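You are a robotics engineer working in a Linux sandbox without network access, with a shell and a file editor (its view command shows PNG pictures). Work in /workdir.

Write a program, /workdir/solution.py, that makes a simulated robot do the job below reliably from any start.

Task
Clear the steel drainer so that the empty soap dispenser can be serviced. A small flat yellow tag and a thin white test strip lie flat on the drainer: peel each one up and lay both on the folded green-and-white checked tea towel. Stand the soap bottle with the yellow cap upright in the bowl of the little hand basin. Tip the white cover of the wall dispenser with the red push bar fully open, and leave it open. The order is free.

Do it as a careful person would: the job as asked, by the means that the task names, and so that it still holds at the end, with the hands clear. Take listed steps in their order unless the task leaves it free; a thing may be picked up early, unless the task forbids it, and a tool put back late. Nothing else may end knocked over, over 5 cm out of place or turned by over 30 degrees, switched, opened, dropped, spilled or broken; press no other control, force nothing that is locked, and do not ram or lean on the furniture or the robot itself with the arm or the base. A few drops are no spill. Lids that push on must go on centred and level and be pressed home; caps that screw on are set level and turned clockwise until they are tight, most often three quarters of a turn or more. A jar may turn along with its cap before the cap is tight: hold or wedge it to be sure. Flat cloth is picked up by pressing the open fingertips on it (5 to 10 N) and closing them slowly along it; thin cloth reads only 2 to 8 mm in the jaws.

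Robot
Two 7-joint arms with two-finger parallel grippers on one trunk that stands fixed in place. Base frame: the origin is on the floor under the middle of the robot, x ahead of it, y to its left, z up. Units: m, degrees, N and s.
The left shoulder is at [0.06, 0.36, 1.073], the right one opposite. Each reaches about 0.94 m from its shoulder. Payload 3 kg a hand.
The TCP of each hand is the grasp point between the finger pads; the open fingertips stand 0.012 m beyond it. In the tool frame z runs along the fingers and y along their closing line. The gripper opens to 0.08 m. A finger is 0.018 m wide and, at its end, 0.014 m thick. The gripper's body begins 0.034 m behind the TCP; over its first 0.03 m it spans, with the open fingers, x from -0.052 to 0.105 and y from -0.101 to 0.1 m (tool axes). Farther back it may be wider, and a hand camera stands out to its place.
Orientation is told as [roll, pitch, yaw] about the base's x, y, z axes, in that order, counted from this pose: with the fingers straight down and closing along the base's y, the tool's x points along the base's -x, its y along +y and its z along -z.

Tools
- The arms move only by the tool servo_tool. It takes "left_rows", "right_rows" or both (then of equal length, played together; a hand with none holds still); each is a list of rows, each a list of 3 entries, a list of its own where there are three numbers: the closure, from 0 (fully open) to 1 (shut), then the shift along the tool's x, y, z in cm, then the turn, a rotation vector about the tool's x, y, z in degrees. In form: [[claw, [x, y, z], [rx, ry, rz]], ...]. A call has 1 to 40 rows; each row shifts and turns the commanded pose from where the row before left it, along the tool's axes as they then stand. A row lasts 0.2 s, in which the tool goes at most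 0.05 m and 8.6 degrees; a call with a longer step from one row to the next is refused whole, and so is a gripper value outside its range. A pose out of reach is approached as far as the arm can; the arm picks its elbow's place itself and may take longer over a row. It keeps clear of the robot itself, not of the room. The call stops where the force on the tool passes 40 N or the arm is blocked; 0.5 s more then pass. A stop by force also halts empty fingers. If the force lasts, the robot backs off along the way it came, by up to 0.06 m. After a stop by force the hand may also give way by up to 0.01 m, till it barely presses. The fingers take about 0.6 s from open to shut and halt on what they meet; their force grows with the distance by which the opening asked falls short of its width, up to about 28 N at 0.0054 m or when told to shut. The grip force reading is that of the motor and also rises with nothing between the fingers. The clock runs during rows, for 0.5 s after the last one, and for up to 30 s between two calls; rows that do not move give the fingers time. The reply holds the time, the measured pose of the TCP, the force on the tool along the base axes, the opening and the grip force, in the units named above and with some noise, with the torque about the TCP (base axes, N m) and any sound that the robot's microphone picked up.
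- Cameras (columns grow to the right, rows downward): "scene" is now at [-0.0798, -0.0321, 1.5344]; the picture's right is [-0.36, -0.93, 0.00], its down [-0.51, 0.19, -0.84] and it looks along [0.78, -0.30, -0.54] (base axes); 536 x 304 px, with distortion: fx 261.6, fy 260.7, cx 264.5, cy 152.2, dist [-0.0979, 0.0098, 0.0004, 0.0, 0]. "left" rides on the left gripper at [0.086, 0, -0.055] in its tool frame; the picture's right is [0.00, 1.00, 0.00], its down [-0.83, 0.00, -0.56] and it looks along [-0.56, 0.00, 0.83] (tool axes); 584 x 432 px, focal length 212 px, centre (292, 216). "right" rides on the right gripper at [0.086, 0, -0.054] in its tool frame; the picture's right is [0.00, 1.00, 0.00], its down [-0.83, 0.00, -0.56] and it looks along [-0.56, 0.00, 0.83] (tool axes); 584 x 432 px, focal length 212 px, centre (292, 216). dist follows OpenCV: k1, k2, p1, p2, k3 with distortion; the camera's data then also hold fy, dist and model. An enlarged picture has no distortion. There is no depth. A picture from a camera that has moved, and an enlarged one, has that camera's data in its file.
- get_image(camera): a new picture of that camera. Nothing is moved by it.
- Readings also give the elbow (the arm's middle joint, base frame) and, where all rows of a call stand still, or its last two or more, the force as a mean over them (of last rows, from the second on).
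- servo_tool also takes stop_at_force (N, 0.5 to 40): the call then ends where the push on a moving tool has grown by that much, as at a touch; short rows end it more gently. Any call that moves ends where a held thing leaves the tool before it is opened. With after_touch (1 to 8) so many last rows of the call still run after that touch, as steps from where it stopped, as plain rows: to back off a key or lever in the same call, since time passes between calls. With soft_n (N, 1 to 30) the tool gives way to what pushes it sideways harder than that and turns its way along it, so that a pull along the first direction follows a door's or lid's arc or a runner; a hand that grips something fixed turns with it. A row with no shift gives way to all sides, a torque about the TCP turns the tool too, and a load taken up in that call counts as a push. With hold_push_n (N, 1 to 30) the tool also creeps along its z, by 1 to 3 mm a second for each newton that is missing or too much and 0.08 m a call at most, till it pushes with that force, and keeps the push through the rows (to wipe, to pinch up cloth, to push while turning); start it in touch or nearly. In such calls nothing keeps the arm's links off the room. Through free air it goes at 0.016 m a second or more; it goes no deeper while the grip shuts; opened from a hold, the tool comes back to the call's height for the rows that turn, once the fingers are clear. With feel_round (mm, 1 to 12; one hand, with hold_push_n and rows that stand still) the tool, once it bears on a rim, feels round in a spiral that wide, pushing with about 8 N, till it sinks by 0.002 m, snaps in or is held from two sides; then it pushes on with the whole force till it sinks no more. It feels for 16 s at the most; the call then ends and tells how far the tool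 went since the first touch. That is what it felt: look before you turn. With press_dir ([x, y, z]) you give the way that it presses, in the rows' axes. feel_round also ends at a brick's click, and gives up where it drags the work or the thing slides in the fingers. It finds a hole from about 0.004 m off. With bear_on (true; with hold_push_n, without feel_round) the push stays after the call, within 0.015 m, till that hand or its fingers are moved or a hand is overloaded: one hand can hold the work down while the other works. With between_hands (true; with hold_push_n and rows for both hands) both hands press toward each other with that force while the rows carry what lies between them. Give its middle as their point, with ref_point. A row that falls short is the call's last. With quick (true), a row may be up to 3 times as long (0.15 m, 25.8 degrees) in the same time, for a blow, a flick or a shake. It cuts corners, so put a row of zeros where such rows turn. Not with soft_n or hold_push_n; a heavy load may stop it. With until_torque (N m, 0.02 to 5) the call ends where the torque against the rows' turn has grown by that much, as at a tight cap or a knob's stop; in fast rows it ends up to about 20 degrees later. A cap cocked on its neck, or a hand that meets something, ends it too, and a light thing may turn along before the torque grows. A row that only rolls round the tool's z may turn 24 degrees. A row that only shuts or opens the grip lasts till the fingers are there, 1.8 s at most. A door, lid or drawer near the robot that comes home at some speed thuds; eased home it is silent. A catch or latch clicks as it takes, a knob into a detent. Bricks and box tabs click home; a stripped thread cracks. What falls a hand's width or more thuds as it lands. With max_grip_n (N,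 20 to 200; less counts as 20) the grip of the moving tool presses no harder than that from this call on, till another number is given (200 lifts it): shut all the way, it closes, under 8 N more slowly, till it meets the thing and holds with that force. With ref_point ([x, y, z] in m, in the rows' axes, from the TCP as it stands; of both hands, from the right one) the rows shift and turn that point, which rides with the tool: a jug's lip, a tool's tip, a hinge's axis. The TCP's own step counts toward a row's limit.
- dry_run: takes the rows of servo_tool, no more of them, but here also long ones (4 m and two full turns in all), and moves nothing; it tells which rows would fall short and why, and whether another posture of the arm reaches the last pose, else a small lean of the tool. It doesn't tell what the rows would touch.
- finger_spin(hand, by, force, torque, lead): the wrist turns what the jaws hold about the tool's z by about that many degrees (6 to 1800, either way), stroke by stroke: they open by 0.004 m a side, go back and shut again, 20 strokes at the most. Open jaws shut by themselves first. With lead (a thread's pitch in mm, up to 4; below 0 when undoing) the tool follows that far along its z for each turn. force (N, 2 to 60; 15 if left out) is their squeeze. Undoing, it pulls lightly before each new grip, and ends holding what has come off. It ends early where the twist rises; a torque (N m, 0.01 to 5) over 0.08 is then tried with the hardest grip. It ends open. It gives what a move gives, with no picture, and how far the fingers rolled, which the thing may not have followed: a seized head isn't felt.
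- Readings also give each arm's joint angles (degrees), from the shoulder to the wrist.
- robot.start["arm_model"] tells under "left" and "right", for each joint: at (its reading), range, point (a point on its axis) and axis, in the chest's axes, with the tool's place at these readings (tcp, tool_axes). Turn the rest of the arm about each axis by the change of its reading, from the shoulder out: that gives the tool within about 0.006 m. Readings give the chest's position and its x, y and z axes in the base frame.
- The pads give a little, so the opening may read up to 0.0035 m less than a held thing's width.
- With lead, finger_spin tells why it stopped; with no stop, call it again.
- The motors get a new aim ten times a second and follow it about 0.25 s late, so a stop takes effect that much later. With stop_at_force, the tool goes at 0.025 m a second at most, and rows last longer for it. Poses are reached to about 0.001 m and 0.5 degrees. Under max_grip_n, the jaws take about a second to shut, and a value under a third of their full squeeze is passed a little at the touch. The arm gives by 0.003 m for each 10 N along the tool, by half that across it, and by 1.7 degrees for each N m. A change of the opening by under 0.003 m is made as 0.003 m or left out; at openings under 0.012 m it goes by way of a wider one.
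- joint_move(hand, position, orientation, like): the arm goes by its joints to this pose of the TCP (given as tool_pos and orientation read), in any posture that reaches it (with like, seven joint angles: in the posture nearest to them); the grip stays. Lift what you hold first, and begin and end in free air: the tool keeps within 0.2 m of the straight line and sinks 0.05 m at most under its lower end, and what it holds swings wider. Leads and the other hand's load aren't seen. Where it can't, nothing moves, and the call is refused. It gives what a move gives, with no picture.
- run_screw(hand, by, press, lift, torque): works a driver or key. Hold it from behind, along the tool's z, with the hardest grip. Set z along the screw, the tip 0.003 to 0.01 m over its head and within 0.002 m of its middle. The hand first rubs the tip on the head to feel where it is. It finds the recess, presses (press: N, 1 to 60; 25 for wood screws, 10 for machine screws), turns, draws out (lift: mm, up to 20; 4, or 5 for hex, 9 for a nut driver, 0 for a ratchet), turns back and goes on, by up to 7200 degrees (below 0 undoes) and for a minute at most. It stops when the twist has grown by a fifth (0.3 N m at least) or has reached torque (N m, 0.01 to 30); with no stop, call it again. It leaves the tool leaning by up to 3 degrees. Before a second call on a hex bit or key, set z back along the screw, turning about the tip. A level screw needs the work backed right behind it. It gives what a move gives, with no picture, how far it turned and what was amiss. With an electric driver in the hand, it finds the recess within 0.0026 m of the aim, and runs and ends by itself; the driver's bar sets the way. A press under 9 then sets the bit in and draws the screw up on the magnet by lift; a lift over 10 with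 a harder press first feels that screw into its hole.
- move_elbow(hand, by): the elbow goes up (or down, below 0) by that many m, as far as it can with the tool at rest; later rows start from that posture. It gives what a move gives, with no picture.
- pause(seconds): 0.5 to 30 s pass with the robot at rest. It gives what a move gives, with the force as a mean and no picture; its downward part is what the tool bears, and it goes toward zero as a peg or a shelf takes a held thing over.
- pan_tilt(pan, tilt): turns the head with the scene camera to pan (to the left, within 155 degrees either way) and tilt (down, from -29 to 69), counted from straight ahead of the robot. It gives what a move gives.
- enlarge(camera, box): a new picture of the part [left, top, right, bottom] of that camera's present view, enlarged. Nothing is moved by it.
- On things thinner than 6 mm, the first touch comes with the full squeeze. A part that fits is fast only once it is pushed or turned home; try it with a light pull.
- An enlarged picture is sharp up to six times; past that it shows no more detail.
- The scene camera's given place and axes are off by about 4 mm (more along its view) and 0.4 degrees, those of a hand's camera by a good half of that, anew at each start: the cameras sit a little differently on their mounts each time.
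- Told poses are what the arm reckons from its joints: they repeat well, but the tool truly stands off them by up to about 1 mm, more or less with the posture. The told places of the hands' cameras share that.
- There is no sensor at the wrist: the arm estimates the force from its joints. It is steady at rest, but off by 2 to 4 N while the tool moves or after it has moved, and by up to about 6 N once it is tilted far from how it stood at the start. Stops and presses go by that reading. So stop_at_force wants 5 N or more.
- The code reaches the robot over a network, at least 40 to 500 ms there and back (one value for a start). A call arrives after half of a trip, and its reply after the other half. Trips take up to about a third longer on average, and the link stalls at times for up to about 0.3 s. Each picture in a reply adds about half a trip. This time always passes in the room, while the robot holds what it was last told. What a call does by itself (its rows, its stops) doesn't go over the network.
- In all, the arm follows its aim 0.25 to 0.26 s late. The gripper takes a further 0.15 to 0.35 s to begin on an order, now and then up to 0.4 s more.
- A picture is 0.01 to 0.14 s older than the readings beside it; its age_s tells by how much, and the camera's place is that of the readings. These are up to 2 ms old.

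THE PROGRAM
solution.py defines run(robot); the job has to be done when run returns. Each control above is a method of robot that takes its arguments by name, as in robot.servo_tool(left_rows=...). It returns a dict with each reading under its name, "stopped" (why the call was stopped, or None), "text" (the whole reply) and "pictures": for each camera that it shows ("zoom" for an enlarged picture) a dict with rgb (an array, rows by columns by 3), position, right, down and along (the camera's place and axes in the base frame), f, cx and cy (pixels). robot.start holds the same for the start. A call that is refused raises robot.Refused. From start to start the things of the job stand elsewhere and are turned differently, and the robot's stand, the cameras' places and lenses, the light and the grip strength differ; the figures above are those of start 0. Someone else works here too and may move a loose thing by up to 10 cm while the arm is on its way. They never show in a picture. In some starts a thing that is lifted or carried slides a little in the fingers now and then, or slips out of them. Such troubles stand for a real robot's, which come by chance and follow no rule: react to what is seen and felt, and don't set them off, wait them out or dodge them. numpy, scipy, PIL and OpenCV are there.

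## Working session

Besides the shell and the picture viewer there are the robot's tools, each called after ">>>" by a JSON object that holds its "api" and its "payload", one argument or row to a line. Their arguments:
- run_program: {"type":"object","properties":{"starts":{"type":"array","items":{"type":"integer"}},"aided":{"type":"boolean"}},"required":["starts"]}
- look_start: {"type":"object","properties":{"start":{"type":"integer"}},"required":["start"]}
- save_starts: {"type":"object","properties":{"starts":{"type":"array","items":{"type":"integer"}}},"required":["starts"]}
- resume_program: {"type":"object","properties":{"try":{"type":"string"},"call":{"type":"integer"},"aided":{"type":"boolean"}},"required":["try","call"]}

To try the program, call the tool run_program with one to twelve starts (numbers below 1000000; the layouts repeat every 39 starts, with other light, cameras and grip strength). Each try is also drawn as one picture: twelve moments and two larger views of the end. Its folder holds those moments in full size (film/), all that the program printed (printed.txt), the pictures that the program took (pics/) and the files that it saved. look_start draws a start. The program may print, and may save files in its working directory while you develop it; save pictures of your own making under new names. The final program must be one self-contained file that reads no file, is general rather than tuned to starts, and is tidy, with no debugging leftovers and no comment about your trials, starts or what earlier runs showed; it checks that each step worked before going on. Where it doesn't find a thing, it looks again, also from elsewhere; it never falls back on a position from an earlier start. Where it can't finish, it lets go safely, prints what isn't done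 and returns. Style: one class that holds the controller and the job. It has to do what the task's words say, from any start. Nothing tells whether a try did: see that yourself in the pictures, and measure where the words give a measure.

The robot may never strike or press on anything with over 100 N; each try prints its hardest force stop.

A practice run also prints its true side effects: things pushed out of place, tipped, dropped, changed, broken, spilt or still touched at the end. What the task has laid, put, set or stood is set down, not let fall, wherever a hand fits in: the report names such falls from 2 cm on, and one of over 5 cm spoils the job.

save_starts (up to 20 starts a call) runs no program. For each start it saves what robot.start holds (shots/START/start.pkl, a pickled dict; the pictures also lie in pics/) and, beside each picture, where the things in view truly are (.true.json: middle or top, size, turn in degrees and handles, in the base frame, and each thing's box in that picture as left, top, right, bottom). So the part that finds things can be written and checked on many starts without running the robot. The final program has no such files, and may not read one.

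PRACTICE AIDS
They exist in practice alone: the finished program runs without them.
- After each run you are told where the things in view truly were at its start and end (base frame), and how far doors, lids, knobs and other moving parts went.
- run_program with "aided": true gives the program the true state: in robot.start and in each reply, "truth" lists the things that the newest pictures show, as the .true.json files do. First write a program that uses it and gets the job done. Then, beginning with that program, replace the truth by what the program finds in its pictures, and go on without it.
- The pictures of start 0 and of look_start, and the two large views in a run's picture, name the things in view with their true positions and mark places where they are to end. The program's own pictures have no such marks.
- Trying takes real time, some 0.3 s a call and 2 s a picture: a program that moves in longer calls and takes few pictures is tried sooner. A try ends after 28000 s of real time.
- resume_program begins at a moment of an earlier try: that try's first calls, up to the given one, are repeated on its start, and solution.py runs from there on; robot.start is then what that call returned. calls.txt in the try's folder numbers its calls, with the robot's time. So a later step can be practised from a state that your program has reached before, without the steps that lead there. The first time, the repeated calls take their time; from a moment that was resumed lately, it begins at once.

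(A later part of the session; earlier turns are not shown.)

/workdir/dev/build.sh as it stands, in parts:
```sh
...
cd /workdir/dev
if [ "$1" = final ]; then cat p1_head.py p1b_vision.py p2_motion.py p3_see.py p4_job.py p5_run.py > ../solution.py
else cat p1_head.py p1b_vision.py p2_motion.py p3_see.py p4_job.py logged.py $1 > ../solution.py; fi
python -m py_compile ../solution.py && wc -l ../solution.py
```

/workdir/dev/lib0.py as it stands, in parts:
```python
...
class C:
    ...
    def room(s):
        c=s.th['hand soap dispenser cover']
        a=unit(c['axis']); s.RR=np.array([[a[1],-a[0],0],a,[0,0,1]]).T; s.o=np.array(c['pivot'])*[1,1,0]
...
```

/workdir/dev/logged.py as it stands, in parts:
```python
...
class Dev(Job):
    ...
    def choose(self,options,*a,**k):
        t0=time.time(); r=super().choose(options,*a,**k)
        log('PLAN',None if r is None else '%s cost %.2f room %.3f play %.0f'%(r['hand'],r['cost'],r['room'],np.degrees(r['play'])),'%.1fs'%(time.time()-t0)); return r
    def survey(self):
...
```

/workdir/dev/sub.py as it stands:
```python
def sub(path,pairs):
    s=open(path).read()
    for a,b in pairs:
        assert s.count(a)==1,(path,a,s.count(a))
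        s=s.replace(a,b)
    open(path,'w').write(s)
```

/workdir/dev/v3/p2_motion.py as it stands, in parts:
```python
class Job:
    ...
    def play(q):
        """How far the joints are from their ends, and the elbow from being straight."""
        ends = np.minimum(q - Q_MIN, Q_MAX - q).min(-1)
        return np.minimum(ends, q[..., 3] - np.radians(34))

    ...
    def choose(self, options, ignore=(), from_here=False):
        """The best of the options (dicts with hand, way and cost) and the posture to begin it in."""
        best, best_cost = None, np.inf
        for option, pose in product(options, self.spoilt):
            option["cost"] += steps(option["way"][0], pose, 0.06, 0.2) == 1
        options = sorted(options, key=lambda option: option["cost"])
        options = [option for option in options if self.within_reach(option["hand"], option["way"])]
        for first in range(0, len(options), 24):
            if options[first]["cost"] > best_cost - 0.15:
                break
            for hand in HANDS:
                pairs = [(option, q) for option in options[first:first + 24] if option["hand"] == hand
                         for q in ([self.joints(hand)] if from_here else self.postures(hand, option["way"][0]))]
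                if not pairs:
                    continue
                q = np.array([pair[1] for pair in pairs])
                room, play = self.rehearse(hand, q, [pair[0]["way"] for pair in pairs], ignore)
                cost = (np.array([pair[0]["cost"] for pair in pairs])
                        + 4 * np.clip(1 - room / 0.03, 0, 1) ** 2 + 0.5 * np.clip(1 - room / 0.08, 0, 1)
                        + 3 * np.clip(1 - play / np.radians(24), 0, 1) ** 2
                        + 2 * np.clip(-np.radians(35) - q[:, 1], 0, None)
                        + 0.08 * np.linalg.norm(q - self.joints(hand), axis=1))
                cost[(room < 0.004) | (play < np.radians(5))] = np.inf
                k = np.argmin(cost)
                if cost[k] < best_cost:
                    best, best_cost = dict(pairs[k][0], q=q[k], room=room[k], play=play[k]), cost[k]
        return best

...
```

>>> {"api": "run_program", "payload": {
  "starts": [2044,2045,2046,2048,2049,2050,2052,2053,2056,2057,2060,2061]
}}

```text
start 2044: the program ran to its end; ended at 281 s after 181 calls; force stops 0; side effects: none; picture: runs/048_start2044/film.png
truly, at the start (base frame, m): plastic code tag middle [0.338, -0.089, 0.913], turned 145.0 degrees; folded tea towel middle [0.768, -0.093, 0.92], turned -157.0 degrees; sanitiser test stick middle [0.52, 0.143, 0.914], turned -137.0 degrees; hand soap refill middle [0.562, -0.032, 0.984], turned -94.0 degrees; hand basin top [0.411, -0.605, 0.78], turned -135.0 degrees; hand soap dispenser cover middle [0.545, -0.627, 1.306], turned to 0.0 degrees (shut 0.0, open 85.0)
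truly, at the end (base frame, m): plastic code tag middle [0.746, -0.113, 0.93], turned 128.0 degrees; folded tea towel middle [0.768, -0.093, 0.92], turned -157.0 degrees; sanitiser test stick middle [0.749, -0.047, 0.931], turned -144.0 degrees; hand soap refill middle [0.389, -0.619, 0.852], turned -167.0 degrees; hand soap dispenser cover middle [0.518, -0.6, 1.448], turned to 85.0 degrees (shut 0.0, open 85.0); hand soap push bar middle [0.427, -0.509, 1.474], slid to -0.0 (shut 0.0, open 0.012)
truly, parts that move: hand soap dispenser cover turns from 0 (shut) to 85 (open) degrees: 0 at the start, 0 to 85 on the way, 85 at the end; hand soap push bar slides from 0 (shut) to 12 (open) mm: -0 at the start, -0 to -0 on the way, -0 at the end; hand sanitiser dispenser cover turns from 0 (shut) to 85 (open) degrees: 0 at the start, 0 to 0 on the way, 0 at the end; hand sanitiser push bar slides from 0 (shut) to 12 (open) mm: -0 at the start, -0 to -0 on the way, -0 at the end; right door of the right wall cupboard slides from 0 (shut) to 380 (open) mm: 0 at the start, 0 to 0 on the way, 0 at the end
The job is done.

start 2045: the program ran to its end; ended at 325 s after 176 calls; force stops 0; side effects: none; picture: runs/048_start2045/film.png
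truly, at the start (base frame, m): plastic code tag middle [0.057, 0.775, 0.913], turned -6.0 degrees; folded tea towel middle [0.259, 1.055, 0.92], turned 91.0 degrees; sanitiser test stick middle [0.11, 0.627, 0.914], turned 151.0 degrees; hand soap refill middle [0.306, 0.759, 0.984], turned -127.0 degrees; hand basin top [0.746, 0.623, 0.78], turned -45.0 degrees; hand soap dispenser cover middle [0.768, 0.757, 1.306], turned to 0.0 degrees (shut 0.0, open 85.0); right door of the right wall cupboard middle [0.192, 0.902, 1.834], slid to 0.0 (shut 0.0, open 0.38)
truly, at the end (base frame, m): plastic code tag middle [0.269, 1.02, 0.93], turned 2.0 degrees; folded tea towel middle [0.259, 1.055, 0.92], turned 91.0 degrees; sanitiser test stick middle [0.265, 1.08, 0.931], turned -148.0 degrees; hand soap refill middle [0.761, 0.603, 0.852], turned -161.0 degrees; hand soap dispenser cover middle [0.741, 0.73, 1.448], turned to 85.0 degrees (shut 0.0, open 85.0)
truly, parts that move: hand soap dispenser cover turns from 0 (shut) to 85 (open) degrees: 0 at the start, 0 to 85 on the way, 85 at the end; right door of the right wall cupboard slides from 0 (shut) to 380 (open) mm: 0 at the start, 0 to 0 on the way, 0 at the end; towel dispenser cover turns from 0 (shut) to 54 (open) degrees: 0 at the start, 0 to 0 on the way, 0 at the end; hand sanitiser dispenser cover turns from 0 (shut) to 85 (open) degrees: 0 at the start, 0 to 0 on the way, 0 at the end; hand sanitiser push bar slides from 0 (shut) to 12 (open) mm: -0 at the start, -0 to -0 on the way, -0 at the end; hand soap push bar slides from 0 (shut) to 12 (open) mm: -0 at the start, -0 to -0 on the way, -0 at the end
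The job is done.

start 2046: the program ran to its end; ended at 275 s after 177 calls; force stops 0; side effects: none; picture: runs/048_start2046/film.png
truly, at the start (base frame, m): plastic code tag middle [0.452, 0.53, 0.913], turned -2.0 degrees; folded tea towel middle [0.621, 0.807, 0.92], turned 173.0 degrees; sanitiser test stick middle [0.303, 0.531, 0.914], turned -56.0 degrees; hand soap refill middle [0.68, 0.424, 0.984], turned 72.0 degrees; hand soap dispenser cover middle [0.829, 0.142, 1.306], turned to 0.0 degrees (shut 0.0, open 85.0); upper linen drawer middle [0.573, -0.54, 1.074], slid to 0.0 (shut 0.0, open 0.336); hand sanitiser push bar middle [0.791, -0.036, 1.18], slid to -0.0 (shut 0.0, open 0.012); hand sanitiser dispenser cover middle [0.829, -0.036, 1.306], turned to 0.0 degrees (shut 0.0, open 85.0)
truly, at the end (base frame, m): plastic code tag middle [0.635, 0.779, 0.93], turned 4.0 degrees; folded tea towel middle [0.621, 0.807, 0.92], turned 173.0 degrees; sanitiser test stick middle [0.627, 0.839, 0.931], turned -156.0 degrees; hand soap refill middle [0.717, 0.037, 0.852], turned 40.0 degrees; hand soap dispenser cover middle [0.79, 0.142, 1.448], turned to 85.0 degrees (shut 0.0, open 85.0); upper linen drawer middle [0.573, -0.54, 1.074], slid to 0.0 (shut 0.0, open 0.336)
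truly, parts that move: hand soap dispenser cover turns from 0 (shut) to 85 (open) degrees: 0 at the start, 0 to 85 on the way, 85 at the end; upper linen drawer slides from 0 (shut) to 336 (open) mm: 0 at the start, 0 to 0 on the way, 0 at the end; hand sanitiser push bar slides from 0 (shut) to 12 (open) mm: -0 at the start, -0 to -0 on the way, -0 at the end; hand sanitiser dispenser cover turns from 0 (shut) to 85 (open) degrees: 0 at the start, 0 to 0 on the way, 0 at the end; hand soap push bar slides from 0 (shut) to 12 (open) mm: -0 at the start, -0 to -0 on the way, -0 at the end
The job is done.

start 2048: the program ran to its end; ended at 270 s after 185 calls; force stops 0; side effects: none; picture: runs/048_start2048/film.png
truly, at the start (base frame, m): plastic code tag middle [0.379, 0.035, 0.913], turned -30.0 degrees; folded tea towel middle [0.775, 0.351, 0.92], turned 12.0 degrees; sanitiser test stick middle [0.369, 0.313, 0.914], turned -110.0 degrees; hand soap refill middle [0.586, 0.202, 0.984], turned 23.0 degrees; hand basin top [0.768, -0.287, 0.78], turned -90.0 degrees; hand soap dispenser cover middle [0.879, -0.208, 1.306], turned to 0.0 degrees (shut 0.0, open 85.0)
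truly, at the end (base frame, m): plastic code tag middle [0.787, 0.375, 0.93], turned -3.0 degrees; folded tea towel middle [0.775, 0.351, 0.92], turned 12.0 degrees; sanitiser test stick middle [0.776, 0.315, 0.931], turned 160.0 degrees; hand soap refill middle [0.765, -0.314, 0.852], turned -12.0 degrees; hand soap dispenser cover middle [0.84, -0.208, 1.448], turned to 85.0 degrees (shut 0.0, open 85.0); hand soap push bar middle [0.712, -0.208, 1.475], slid to -0.0 (shut 0.0, open 0.012)
truly, parts that move: hand soap dispenser cover turns from 0 (shut) to 85 (open) degrees: 0 at the start, 0 to 85 on the way, 85 at the end; hand soap push bar slides from 0 (shut) to 12 (open) mm: -0 at the start, -0 to -0 on the way, -0 at the end; hand sanitiser dispenser cover turns from 0 (shut) to 85 (open) degrees: 0 at the start, 0 to 0 on the way, 0 at the end; hand sanitiser push bar slides from 0 (shut) to 12 (open) mm: -0 at the start, -0 to -0 on the way, -0 at the end
The job is done.

start 2049: the program ran to its end; ended at 427 s after 227 calls; force stops 0; side effects: none; picture: runs/048_start2049/film.png
truly, at the start (base frame, m): plastic code tag middle [0.324, 0.103, 0.913], turned 108.0 degrees; folded tea towel middle [0.493, 0.263, 0.92], turned -171.0 degrees; sanitiser test stick middle [0.422, -0.009, 0.914], turned 155.0 degrees; hand soap refill middle [0.754, -0.06, 0.984], turned -40.0 degrees; hand soap dispenser cover middle [0.879, -0.408, 1.306], turned to 0.0 degrees (shut 0.0, open 85.0)
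truly, at the end (base frame, m): plastic code tag middle [0.462, 0.249, 0.93], turned 112.0 degrees; folded tea towel middle [0.493, 0.263, 0.92], turned -171.0 degrees; sanitiser test stick middle [0.515, 0.276, 0.931], turned 131.0 degrees; hand soap refill middle [0.766, -0.515, 0.852], turned -47.0 degrees; hand soap dispenser cover middle [0.84, -0.408, 1.448], turned to 85.0 degrees (shut 0.0, open 85.0); hand soap push bar middle [0.712, -0.408, 1.475], slid to -0.0 (shut 0.0, open 0.012); hand sanitiser dispenser cover middle [0.879, -0.586, 1.306], turned to 0.0 degrees (shut 0.0, open 85.0); hand sanitiser push bar middle [0.841, -0.586, 1.18], slid to -0.0 (shut 0.0, open 0.012)
truly, parts that move: hand soap dispenser cover turns from 0 (shut) to 85 (open) degrees: 0 at the start, 0 to 85 on the way, 85 at the end; hand sanitiser dispenser cover turns from 0 (shut) to 85 (open) degrees: 0 at the start, 0 to 0 on the way, 0 at the end; hand soap push bar slides from 0 (shut) to 12 (open) mm: -0 at the start, -0 to -0 on the way, -0 at the end; hand sanitiser push bar slides from 0 (shut) to 12 (open) mm: -0 at the start, -0 to -0 on the way, -0 at the end; sink tap spout turns from 0 (shut) to 88 (open) degrees: 0 at the start, 0 to 0 on the way, 0 at the end
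Trouble: the bottle is not in the fingers.
Trouble: the bottle is not in the fingers.
The job is done.

start 2050: the program ran to its end; ended at 276 s after 169 calls; force stops 0; side effects: none; picture: runs/048_start2050/film.png
truly, at the start (base frame, m): plastic code tag middle [0.316, 0.185, 0.913], turned -142.0 degrees; folded tea towel middle [0.763, 0.487, 0.92], turned 108.0 degrees; sanitiser test stick middle [0.335, 0.304, 0.914], turned -38.0 degrees; hand soap refill middle [0.48, 0.159, 0.984], turned -68.0 degrees; hand basin top [0.768, -0.187, 0.78], turned -90.0 degrees; hand soap dispenser cover middle [0.879, -0.108, 1.306], turned to 0.0 degrees (shut 0.0, open 85.0)
truly, at the end (base frame, m): plastic code tag middle [0.737, 0.492, 0.93], turned -84.0 degrees; folded tea towel middle [0.763, 0.487, 0.92], turned 108.0 degrees; sanitiser test stick middle [0.793, 0.498, 0.931], turned -104.0 degrees; hand soap refill middle [0.763, -0.212, 0.852], turned -103.0 degrees; hand soap dispenser cover middle [0.84, -0.108, 1.448], turned to 85.0 degrees (shut 0.0, open 85.0)
truly, parts that move: hand soap dispenser cover turns from 0 (shut) to 85 (open) degrees: 0 at the start, 0 to 85 on the way, 85 at the end; hand soap push bar slides from 0 (shut) to 12 (open) mm: -0 at the start, -0 to -0 on the way, -0 at the end; hand sanitiser dispenser cover turns from 0 (shut) to 85 (open) degrees: 0 at the start, 0 to 0 on the way, 0 at the end; hand sanitiser push bar slides from 0 (shut) to 12 (open) mm: -0 at the start, -0 to -0 on the way, -0 at the end; sink tap spout turns from 0 (shut) to 88 (open) degrees: 0 at the start, 0 to 0 on the way, 0 at the end; right door of the right wall cupboard slides from 0 (shut) to 380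 (open) mm: 0 at the start, 0 to 0 on the way, 0 at the end; upper linen drawer slides from 0 (shut) to 336 (open) mm: 0 at the start, 0 to 0 on the way, 0 at the end
The job is done.

start 2052: the program ran to its end; ended at 355 s after 225 calls; force stops 0; side effects: none; picture: runs/048_start2052/film.png
truly, at the start (base frame, m): plastic code tag middle [0.347, -0.052, 0.913], turned 38.0 degrees; folded tea towel middle [0.764, 0.257, 0.92], turned -35.0 degrees; sanitiser test stick middle [0.322, 0.272, 0.914], turned -96.0 degrees; hand soap refill middle [0.605, -0.043, 0.984], turned -60.0 degrees; hand basin top [0.768, -0.387, 0.78], turned -90.0 degrees; hand soap dispenser cover middle [0.879, -0.308, 1.306], turned to 0.0 degrees (shut 0.0, open 85.0)
truly, at the end (base frame, m): plastic code tag middle [0.773, 0.218, 0.93], turned 39.0 degrees; folded tea towel middle [0.764, 0.257, 0.92], turned -36.0 degrees; sanitiser test stick middle [0.743, 0.269, 0.931], turned -158.0 degrees; hand soap refill middle [0.765, -0.414, 0.852], turned -102.0 degrees; hand soap dispenser cover middle [0.84, -0.308, 1.448], turned to 85.0 degrees (shut 0.0, open 85.0); hand soap push bar middle [0.712, -0.308, 1.475], slid to -0.0 (shut 0.0, open 0.012)
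truly, parts that move: hand soap dispenser cover turns from 0 (shut) to 85 (open) degrees: 0 at the start, 0 to 85 on the way, 85 at the end; right door of the right wall cupboard slides from 0 (shut) to 380 (open) mm: 0 at the start, 0 to 0 on the way, 0 at the end; hand sanitiser dispenser cover turns from 0 (shut) to 85 (open) degrees: 0 at the start, 0 to 0 on the way, 0 at the end; hand soap push bar slides from 0 (shut) to 12 (open) mm: -0 at the start, -0 to -0 on the way, -0 at the end; hand sanitiser push bar slides from 0 (shut) to 12 (open) mm: -0 at the start, -0 to -0 on the way, -0 at the end
Trouble: the tag is not in the fingers.
Trouble: the hand does not see the strip where it was.
The job is done.

start 2053: the program ran to its end; ended at 275 s after 164 calls; force stops 0; side effects: none; picture: runs/048_start2053/film.png
truly, at the start (base frame, m): plastic code tag middle [0.547, -0.19, 0.913], turned -45.0 degrees; folded tea towel middle [0.701, 0.194, 0.92], turned -155.0 degrees; sanitiser test stick middle [0.399, -0.192, 0.914], turned 164.0 degrees; hand soap refill middle [0.501, -0.04, 0.984], turned 163.0 degrees; hand soap dispenser cover middle [0.879, -0.408, 1.306], turned to 0.0 degrees (shut 0.0, open 85.0); one-litre jug middle [0.768, 0.313, 1.601], turned -139.0 degrees
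truly, at the end (base frame, m): plastic code tag middle [0.68, 0.169, 0.93], turned -50.0 degrees; folded tea towel middle [0.701, 0.194, 0.92], turned -155.0 degrees; sanitiser test stick middle [0.719, 0.219, 0.931], turned 144.0 degrees; hand soap refill middle [0.765, -0.515, 0.852], turned 130.0 degrees; hand soap dispenser cover middle [0.84, -0.408, 1.448], turned to 85.0 degrees (shut 0.0, open 85.0); hand soap push bar middle [0.712, -0.408, 1.475], slid to -0.0 (shut 0.0, open 0.012); hand sanitiser dispenser cover middle [0.879, -0.586, 1.306], turned to 0.0 degrees (shut 0.0, open 85.0); hand sanitiser push bar middle [0.841, -0.586, 1.18], slid to -0.0 (shut 0.0, open 0.012)
truly, parts that move: hand soap dispenser cover turns from 0 (shut) to 85 (open) degrees: 0 at the start, 0 to 85 on the way, 85 at the end; hand sanitiser dispenser cover turns from 0 (shut) to 85 (open) degrees: 0 at the start, 0 to 0 on the way, 0 at the end; hand soap push bar slides from 0 (shut) to 12 (open) mm: -0 at the start, -0 to -0 on the way, -0 at the end; hand sanitiser push bar slides from 0 (shut) to 12 (open) mm: -0 at the start, -0 to -0 on the way, -0 at the end; sink tap spout turns from 0 (shut) to 88 (open) degrees: 0 at the start, 0 to 0 on the way, 0 at the end; sink tap lever turns from 0 (shut) to 30 (open) degrees: -0 at the start, -0 to -0 on the way, -0 at the end
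The job is done.

start 2056: the program ran to its end; ended at 406 s after 274 calls; force stops 0; side effects: none; picture: runs/048_start2056/film.png
truly, at the start (base frame, m): plastic code tag middle [0.449, 0.284, 0.913], turned 44.0 degrees; folded tea towel middle [0.618, 0.673, 0.92], turned -145.0 degrees; sanitiser test stick middle [0.335, 0.43, 0.914], turned 109.0 degrees; hand soap refill middle [0.455, 0.428, 0.984], turned 79.0 degrees; hand soap dispenser cover middle [0.879, -0.008, 1.306], turned to 0.0 degrees (shut 0.0, open 85.0); hand sanitiser push bar middle [0.841, -0.186, 1.18], slid to -0.0 (shut 0.0, open 0.012); hand sanitiser dispenser cover middle [0.879, -0.186, 1.306], turned to 0.0 degrees (shut 0.0, open 85.0); upper linen drawer middle [0.623, -0.69, 1.074], slid to 0.0 (shut 0.0, open 0.336)
truly, at the end (base frame, m): plastic code tag middle [0.584, 0.695, 0.93], turned 48.0 degrees; folded tea towel middle [0.618, 0.673, 0.92], turned -145.0 degrees; sanitiser test stick middle [0.631, 0.677, 0.931], turned 77.0 degrees; hand soap refill middle [0.769, -0.112, 0.852], turned 6.0 degrees; hand soap dispenser cover middle [0.84, -0.008, 1.448], turned to 85.0 degrees (shut 0.0, open 85.0); upper linen drawer middle [0.623, -0.69, 1.074], slid to 0.0 (shut 0.0, open 0.336)
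truly, parts that move: hand soap dispenser cover turns from 0 (shut) to 85 (open) degrees: 0 at the start, 0 to 85 on the way, 85 at the end; hand sanitiser push bar slides from 0 (shut) to 12 (open) mm: -0 at the start, -0 to -0 on the way, -0 at the end; hand sanitiser dispenser cover turns from 0 (shut) to 85 (open) degrees: 0 at the start, 0 to 0 on the way, 0 at the end; upper linen drawer slides from 0 (shut) to 336 (open) mm: 0 at the start, 0 to 0 on the way, 0 at the end; hand soap push bar slides from 0 (shut) to 12 (open) mm: -0 at the start, -0 to -0 on the way, -0 at the end; right door of the right wall cupboard slides from 0 (shut) to 380 (open) mm: 0 at the start, 0 to 0 on the way, 0 at the end; towel dispenser cover turns from 0 (shut) to 54 (open) degrees: 0 at the start, 0 to 0 on the way, 0 at the end
Trouble: the tag is not in the fingers.
Trouble: the tag is not in the fingers.
Trouble: the tag is not in the fingers.
The job is done.

start 2057: the program ran to its end; ended at 271 s after 171 calls; force stops 0; side effects: none; picture: runs/048_start2057/film.png
truly, at the start (base frame, m): plastic code tag middle [0.394, 0.361, 0.913], turned -153.0 degrees; folded tea towel middle [0.626, 0.715, 0.92], turned 44.0 degrees; sanitiser test stick middle [0.365, 0.669, 0.914], turned 102.0 degrees; hand soap refill middle [0.604, 0.363, 0.984], turned 95.0 degrees; hand soap dispenser cover middle [0.829, 0.042, 1.306], turned to 0.0 degrees (shut 0.0, open 85.0); hand sanitiser push bar middle [0.791, -0.136, 1.18], slid to -0.0 (shut 0.0, open 0.012); hand sanitiser dispenser cover middle [0.829, -0.136, 1.306], turned to 0.0 degrees (shut 0.0, open 85.0); upper linen drawer middle [0.573, -0.64, 1.074], slid to 0.0 (shut 0.0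, open 0.336)
truly, at the end (base frame, m): plastic code tag middle [0.638, 0.674, 0.93], turned -153.0 degrees; folded tea towel middle [0.626, 0.715, 0.92], turned 44.0 degrees; sanitiser test stick middle [0.616, 0.727, 0.931], turned 13.0 degrees; hand soap refill middle [0.712, -0.061, 0.852], turned 59.0 degrees; hand soap dispenser cover middle [0.79, 0.042, 1.448], turned to 85.0 degrees (shut 0.0, open 85.0); upper linen drawer middle [0.573, -0.64, 1.074], slid to 0.0 (shut 0.0, open 0.336)
truly, parts that move: hand soap dispenser cover turns from 0 (shut) to 85 (open) degrees: 0 at the start, 0 to 85 on the way, 85 at the end; hand sanitiser push bar slides from 0 (shut) to 12 (open) mm: -0 at the start, -0 to -0 on the way, -0 at the end; hand sanitiser dispenser cover turns from 0 (shut) to 85 (open) degrees: 0 at the start, 0 to 0 on the way, 0 at the end; upper linen drawer slides from 0 (shut) to 336 (open) mm: 0 at the start, 0 to 0 on the way, 0 at the end; right door of the right wall cupboard slides from 0 (shut) to 380 (open) mm: 0 at the start, 0 to 0 on the way, 0 at the end; left door of the right wall cupboard slides from 0 (shut) to 380 (open) mm: 0 at the start, 0 to 0 on the way, 0 at the end; hand soap push bar slides from 0 (shut) to 12 (open) mm: -0 at the start, -0 to -0 on the way, -0 at the end
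The job is done.

start 2060: the program ran to its end; ended at 288 s after 206 calls; force stops 0; side effects: none; picture: runs/048_start2060/film.png
truly, at the start (base frame, m): plastic code tag middle [0.343, -0.098, 0.913], turned -28.0 degrees; folded tea towel middle [0.771, -0.225, 0.92], turned 25.0 degrees; sanitiser test stick middle [0.479, -0.051, 0.914], turned 173.0 degrees; hand soap refill middle [0.422, -0.334, 0.984], turned -114.0 degrees; hand basin top [0.34, -0.746, 0.78], turned -135.0 degrees; hand soap dispenser cover middle [0.474, -0.768, 1.306], turned to 0.0 degrees (shut 0.0, open 85.0)
truly, at the end (base frame, m): plastic code tag middle [0.753, -0.262, 0.93], turned -50.0 degrees; folded tea towel middle [0.771, -0.225, 0.92], turned 25.0 degrees; sanitiser test stick middle [0.795, -0.221, 0.931], turned 146.0 degrees; hand soap refill middle [0.319, -0.762, 0.852], turned -79.0 degrees; hand soap dispenser cover middle [0.447, -0.741, 1.447], turned to 84.6 degrees (shut 0.0, open 85.0); hand soap push bar middle [0.356, -0.65, 1.473], slid to -0.0 (shut 0.0, open 0.012)
truly, parts that move: hand soap dispenser cover turns from 0 (shut) to 85 (open) degrees: 0 at the start, 0 to 85 on the way, 84.6 at the end; hand sanitiser dispenser cover turns from 0 (shut) to 85 (open) degrees: 0 at the start, 0 to 0 on the way, 0 at the end; hand sanitiser push bar slides from 0 (shut) to 12 (open) mm: -0 at the start, -0 to -0 on the way, -0 at the end; hand soap push bar slides from 0 (shut) to 12 (open) mm: -0 at the start, -0 to -0 on the way, -0 at the end
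Trouble: the hand does not see the strip where it was.
The job is done.

start 2061: the program ran to its end; ended at 257 s after 167 calls; force stops 0; side effects: none; picture: runs/048_start2061/film.png
truly, at the start (base frame, m): plastic code tag middle [0.559, 0.017, 0.913], turned 69.0 degrees; folded tea towel middle [0.677, 0.204, 0.92], turned -64.0 degrees; sanitiser test stick middle [0.363, -0.069, 0.914], turned 66.0 degrees; hand soap refill middle [0.671, -0.347, 0.984], turned -90.0 degrees; hand basin top [0.411, -0.605, 0.78], turned -135.0 degrees; hand soap dispenser cover middle [0.545, -0.627, 1.306], turned to 0.0 degrees (shut 0.0, open 85.0)
truly, at the end (base frame, m): plastic code tag middle [0.699, 0.178, 0.93], turned 40.0 degrees; folded tea towel middle [0.677, 0.204, 0.92], turned -64.0 degrees; sanitiser test stick middle [0.661, 0.221, 0.931], turned 54.0 degrees; hand soap refill middle [0.391, -0.619, 0.852], turned -125.0 degrees; hand soap dispenser cover middle [0.518, -0.6, 1.448], turned to 85.0 degrees (shut 0.0, open 85.0); hand soap push bar middle [0.427, -0.509, 1.475], slid to -0.0 (shut 0.0, open 0.012)
truly, parts that move: hand soap dispenser cover turns from 0 (shut) to 85 (open) degrees: 0 at the start, 0 to 85 on the way, 85 at the end; hand soap push bar slides from 0 (shut) to 12 (open) mm: -0 at the start, -0 to -0 on the way, -0 at the end; hand sanitiser dispenser cover turns from 0 (shut) to 85 (open) degrees: 0 at the start, 0 to 0 on the way, 0 at the end; hand sanitiser push bar slides from 0 (shut) to 12 (open) mm: -0 at the start, -0 to -0 on the way, -0 at the end; valve plunger slides from 0 (shut) to 5 (open) mm: -0 at the start, -0 to -0 on the way, -0 at the end
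The job is done.
```

View /workdir/runs/048_start2060/film.png

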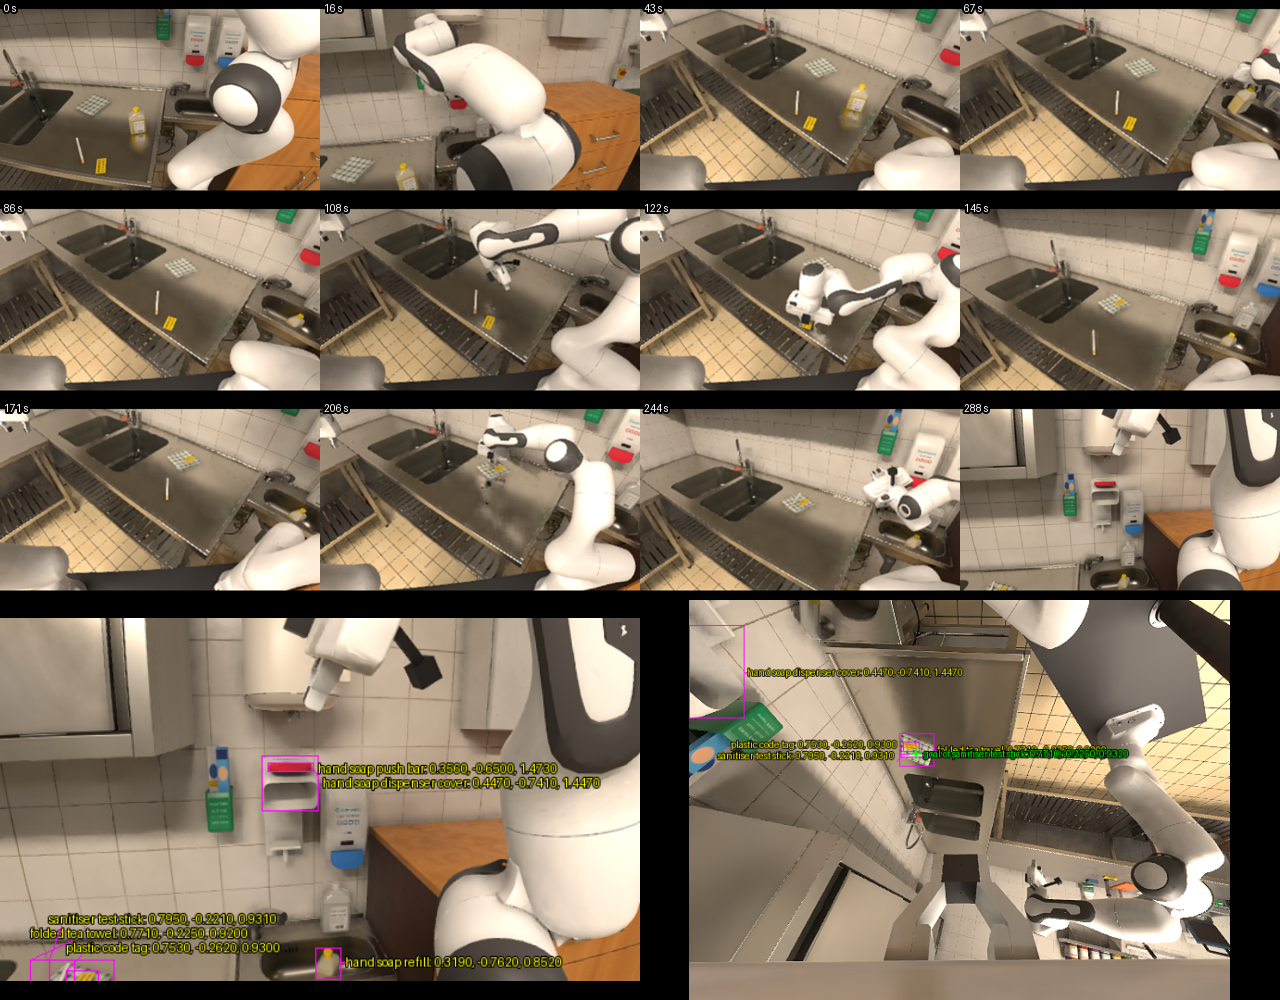

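```bash
cd /workdir/runs; ls 048_start2060 048_start2060/film; ls 048_start2060/pics | head -80 | tr '\n' ' '; cat 048_start2060/printed.txt; grep -n "" 048_start2060/calls.txt | grep -i "image\|enlarge" | cut -c1-110 | head -60
```

```text
048_start2060:
calls.txt
film
film.png
pics
printed.txt
solution.py

048_start2060/film:
00_0s.png
01_16s.png
02_43s.png
03_67s.png
04_86s.png
05_108s.png
06_122s.png
07_145s.png
08_171s.png
09_206s.png
10_244s.png
11_288s.png
000_left.json 000_left.png 000_right.json 000_right.png 000_scene.json 000_scene.png 002_zoom.json 002_zoom.png 004_zoom.json 004_zoom.png 015_right.json 015_right.png 024_zoom.json 024_zoom.png 026_zoom.json 026_zoom.png 028_zoom.json 028_zoom.png 031_zoom.json 031_zoom.png 033_zoom.json 033_zoom.png 043_right.json 043_right.png 045_right.json 045_right.png 060_right.json 060_right.png 069_zoom.json 069_zoom.png 072_zoom.json 072_zoom.png 074_zoom.json 074_zoom.png 076_zoom.json 076_zoom.png 091_right.json 091_right.png 093_right.json 093_right.png 101_right.json 101_right.png 108_right.json 108_right.png 118_zoom.json 118_zoom.png 120_zoom.json 120_zoom.png 122_zoom.json 122_zoom.png 124_zoom.json 124_zoom.png 134_right.json 134_right.png 136_right.json 136_right.png 138_right.json 138_right.png 147_zoom.json 147_zoom.png 149_zoom.json 149_zoom.png 151_zoom.json 151_zoom.png 153_zoom.json 153_zoom.png 156_zoom.json 156_zoom.png 162_right.json 162_right.png 165_right.json 165_right.png 173_right.json 173_right.png 179_right.json 179_right.png 188_zoom.json 188_zoom.png 190_zoom.json 190_zoom.png Trouble: the hand does not see the strip where it was.
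The job is done.
2:2 1.3 s enlarge
4:4 2.6 s enlarge
13:13 12.8 s get_image
20:20 20.9 s enlarge
22:22 23.0 s enlarge
24:24 24.5 s enlarge
26:26 26.2 s enlarge
28:28 30.5 s enlarge
36:36 50.8 s get_image
38:38 52.0 s get_image
49:49 81.8 s get_image
57:57 90.9 s enlarge
59:59 92.7 s enlarge
61:61 94.5 s enlarge
63:63 95.8 s enlarge
75:75 114.0 s get_image
77:77 115.2 s get_image
84:84 127.8 s get_image
90:90 135.2 s get_image
98:98 145.2 s enlarge
100:100 147.0 s enlarge
102:102 148.7 s enlarge
104:104 150.0 s enlarge
112:112 161.4 s get_image
114:114 162.9 s get_image
116:116 164.1 s get_image
124:124 174.9 s enlarge
126:126 176.7 s enlarge
128:128 178.4 s enlarge
130:130 179.6 s enlarge
132:132 184.1 s enlarge
138:138 192.7 s get_image
140:140 194.5 s get_image
147:147 206.5 s get_image
153:153 214.0 s get_image
161:161 226.3 s enlarge
163:163 228.1 s enlarge
165:165 229.8 s enlarge
167:167 231.0 s enlarge
181:181 246.6 s get_image
189:189 268.8 s get_image
198:198 281.1 s enlarge
200:200 282.9 s enlarge
202:202 284.6 s enlarge
204:204 285.8 s enlarge
206:206 287.7 s enlarge
```

```bash
cd /workdir/runs; ls 048_start2052/pics | grep "left\|right" | grep png | tr '\n' ' '; python - <<'E'
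import cv2,numpy as np
ims=[cv2.resize(cv2.imread('048_start2060/pics/%s.png'%n),(584,432)) for n in ('134_right','136_right','138_right','179_right')]
cv2.imwrite('/workdir/view/e.png',np.vstack([np.hstack(ims[:2]),np.hstack(ims[2:])]))
E
```

```text
000_left.png 000_right.png 017_right.png 037_right.png 040_right.png 055_right.png 077_left.png 079_left.png 114_left.png 116_left.png 124_left.png 131_left.png 160_left.png 163_left.png 194_left.png 196_left.png 204_left.png 210_left.png 236_right.png 245_right.png 
```

View /workdir/view/e.png

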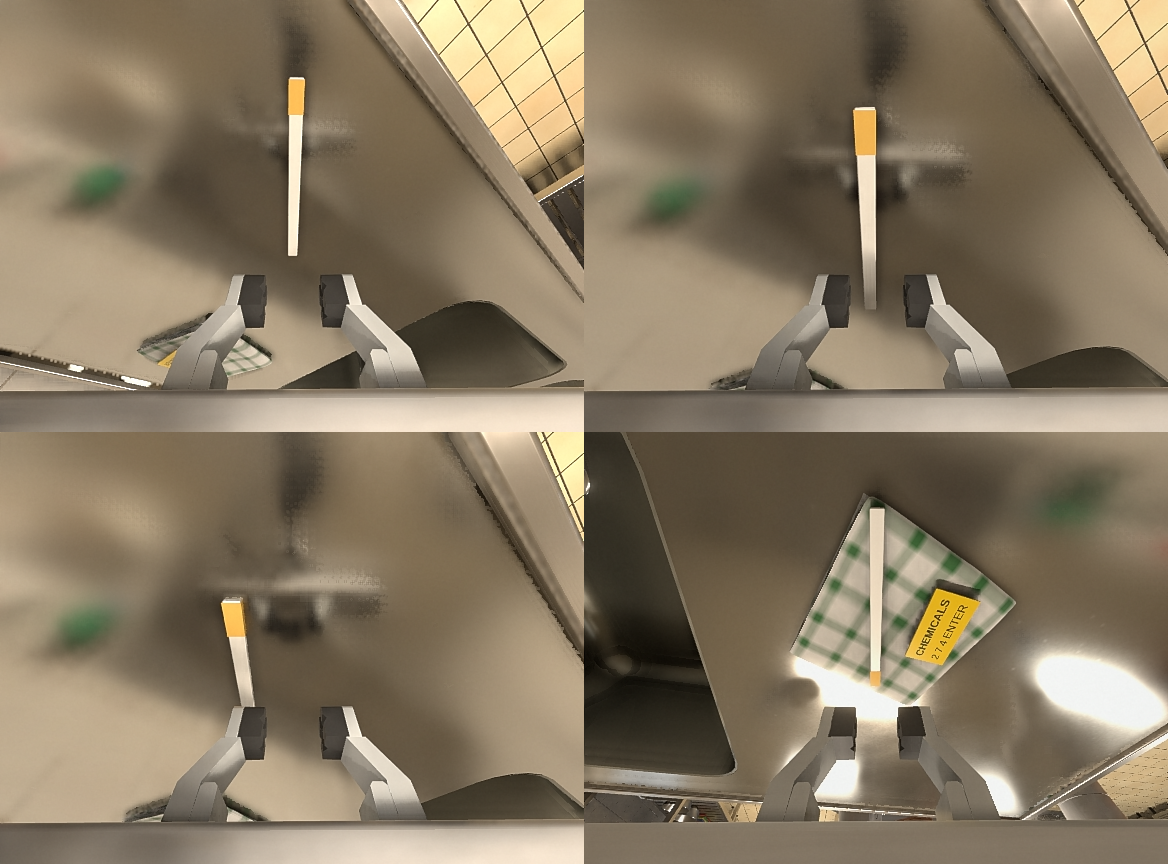

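```bash
cd /workdir; python - <<'E'
import ast,re,collections
s=open('solution.py').read(); t=ast.parse(s)
names=collections.Counter(re.findall(r'[A-Za-z_]\w*',s))
defs=[n.name for n in ast.walk(t) if isinstance(n,(ast.FunctionDef,ast.ClassDef))]+[x.id for n in t.body if isinstance(n,ast.Assign) for tt in n.targets for x in ast.walk(tt) if isinstance(x,ast.Name)]
print('defined but unused:',[d for d in defs if names[d]<2])
for f in ast.walk(t):
    if isinstance(f,ast.FunctionDef):
        st={x.id for x in ast.walk(f) if isinstance(x,ast.Name) and isinstance(x.ctx,ast.Store)}|{a.arg for a in f.args.args}
        ld={x.id for x in ast.walk(f) if isinstance(x,ast.Name) and isinstance(x.ctx,ast.Load)}
        u=st-ld-{'_','self'}
        if u: print(f.name,u)
print('plan keys', {k:s.count('"%s"'%k) for k in('room','play','q','spot','shift','gap')})
E
grep -n "#" solution.py | grep -iv "^\S*\s*# ---" | cut -c1-150; cmp solution.py dev/final_v3.txt
```

```text
defined but unused: ['__init__']
match {'score'}
plan keys {'room': 0, 'play': 0, 'q': 1, 'spot': 2, 'shift': 1, 'gap': 1}
25:READY = (-15, -15, 0, 100, 0, 95, -30)      # a posture from which the work is near
26:SAG = 0.07                  # for each radian of a joint move, elbow and wrist may sink so much more than the tool
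27:TIP = 0.012                 # the fingertips stand this far beyond the TCP
31:# what a hand's camera sees of its gripper, in the tool frame: a shut finger, the palm, the back of an open pad
36:# balls that cover the arm: link, x, y, z in the link's frame, radius; the fingers come last
55:# balls that cover the head and its mast, in the base frame
79:OVER_DRAINER = (-0.67, -0.02, 0.16, 0.8, 0.9, 1.06)     # where the bottle may stand
81:DRAINER = (-0.673, -0.012, 0.178, 0.8)      # inside its rims: x from, x to, y from, y to
84:BASIN_APPROACH = ((-0.25, 0.13), (-0.235, -0.04))       # round the spout
86:BAR_EDGE = np.array([-0.088, 0.0, 1.153])   # the red bar's lower back edge, by which the cover is lifted
87:BAR = np.array([(x, side * y, z) for side in (-1, 1) for x, y, z in (       # the red bar's corners
98:# the bottle's cross sections: how far from its middle, width, thickness, radius of the corners
101:STRIP_PAD = 0.022           # the length of its orange end
102:CHECK = 0.034               # from one green stripe of the towel to the next; there are five each way
104:OVERHANG = {"tag": -0.004, "strip": 0.012}      # the most that each is meant to stand out over the towel
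105:# how each is sought: the height and thickness of what is seen of it (of the bottle, its cap), the turn
106:# after which it looks the same, the steps of the search in turn and in place, and the least score
111:HIDDEN = 0.4                # what a clue counts for where it is out of sight
112:GLARE = 205                 # nothing white stands out from steel that is as bright as this
114:CARRY = 0.035               # how high things are carried
118:CAMERA = np.array([0.086, 0, -0.055])       # in the tool frame
120:TRIES = 8                   # for each step
122:# a shade that is stronger, by about the contrast, at the inner points of a thing than at the outer ones;
123:# reverse tells how much the opposite contrast counts
125:Thing = namedtuple("Thing", "at yaw")       # the middle of its underside, the way of its long side
304:    maps["green"] = cv2.dilate(maps["green"], np.ones((3, 3)))              # the towel's check is wavy,
305:    maps["green"][(maps["yellow"] > 0.9) | (top[..., 0] > 240)] = np.nan    # and the tag or glare may hide it
455:        self.busy = set(HANDS)      # the arms that are not at rest
457:        self.bars_axes = None       # the head's axes when it faces the dispensers
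458:        self.mounts = {camera: np.zeros(3) for camera in ("scene", *HANDS)}     # how far off the cameras sit
460:        self.vouched = set()        # the things whose places a hand's camera has seen
461:        self.tries = Counter()      # how often each step has been begun
462:        self.cover = 0.0            # how far the cover is open
463:        self.cramped = set()        # flat things that the fingers did not get down beside
464:        self.begun, self.spoilt = None, []      # the pose from which the last step began; those of failed ones
465:        self.origin, self.axes = np.zeros(3), np.eye(3)     # the room frame in the base frame
885:        return (off_towel if towel_high(thing) else -off_towel) < 0.012     # at the edge it may lie aslant
908:            return LOOKS[name].sure + 0.15 * towel_high(thing)      # the towel's check may deceive
1357:            self.look_down(name, seen.at)       # from afar, a fallen bottle may pass for a standing one
1404:                    due.remove("tag")       # it may be the strip that is in the way
```

```bash
cd /workdir/dev; cat > /tmp/e.py <<'E'
from sub import sub
sub('p2_motion.py',[("dict(pairs[k][0], q=q[k], room=room[k], play=play[k]), cost[k]","dict(pairs[k][0], q=q[k]), cost[k]")])
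sub('logged.py',[("'%s cost %.2f room %.3f play %.0f'%(r['hand'],r['cost'],r['room'],np.degrees(r['play']))","'%s cost %.2f'%(r['hand'],r['cost'])")])
E
PYTHONPATH=. python /tmp/e.py; ./build.sh final; cp p*.py v3/; cp ../solution.py final_v3.txt
```

```text
1416 ../solution.py
```

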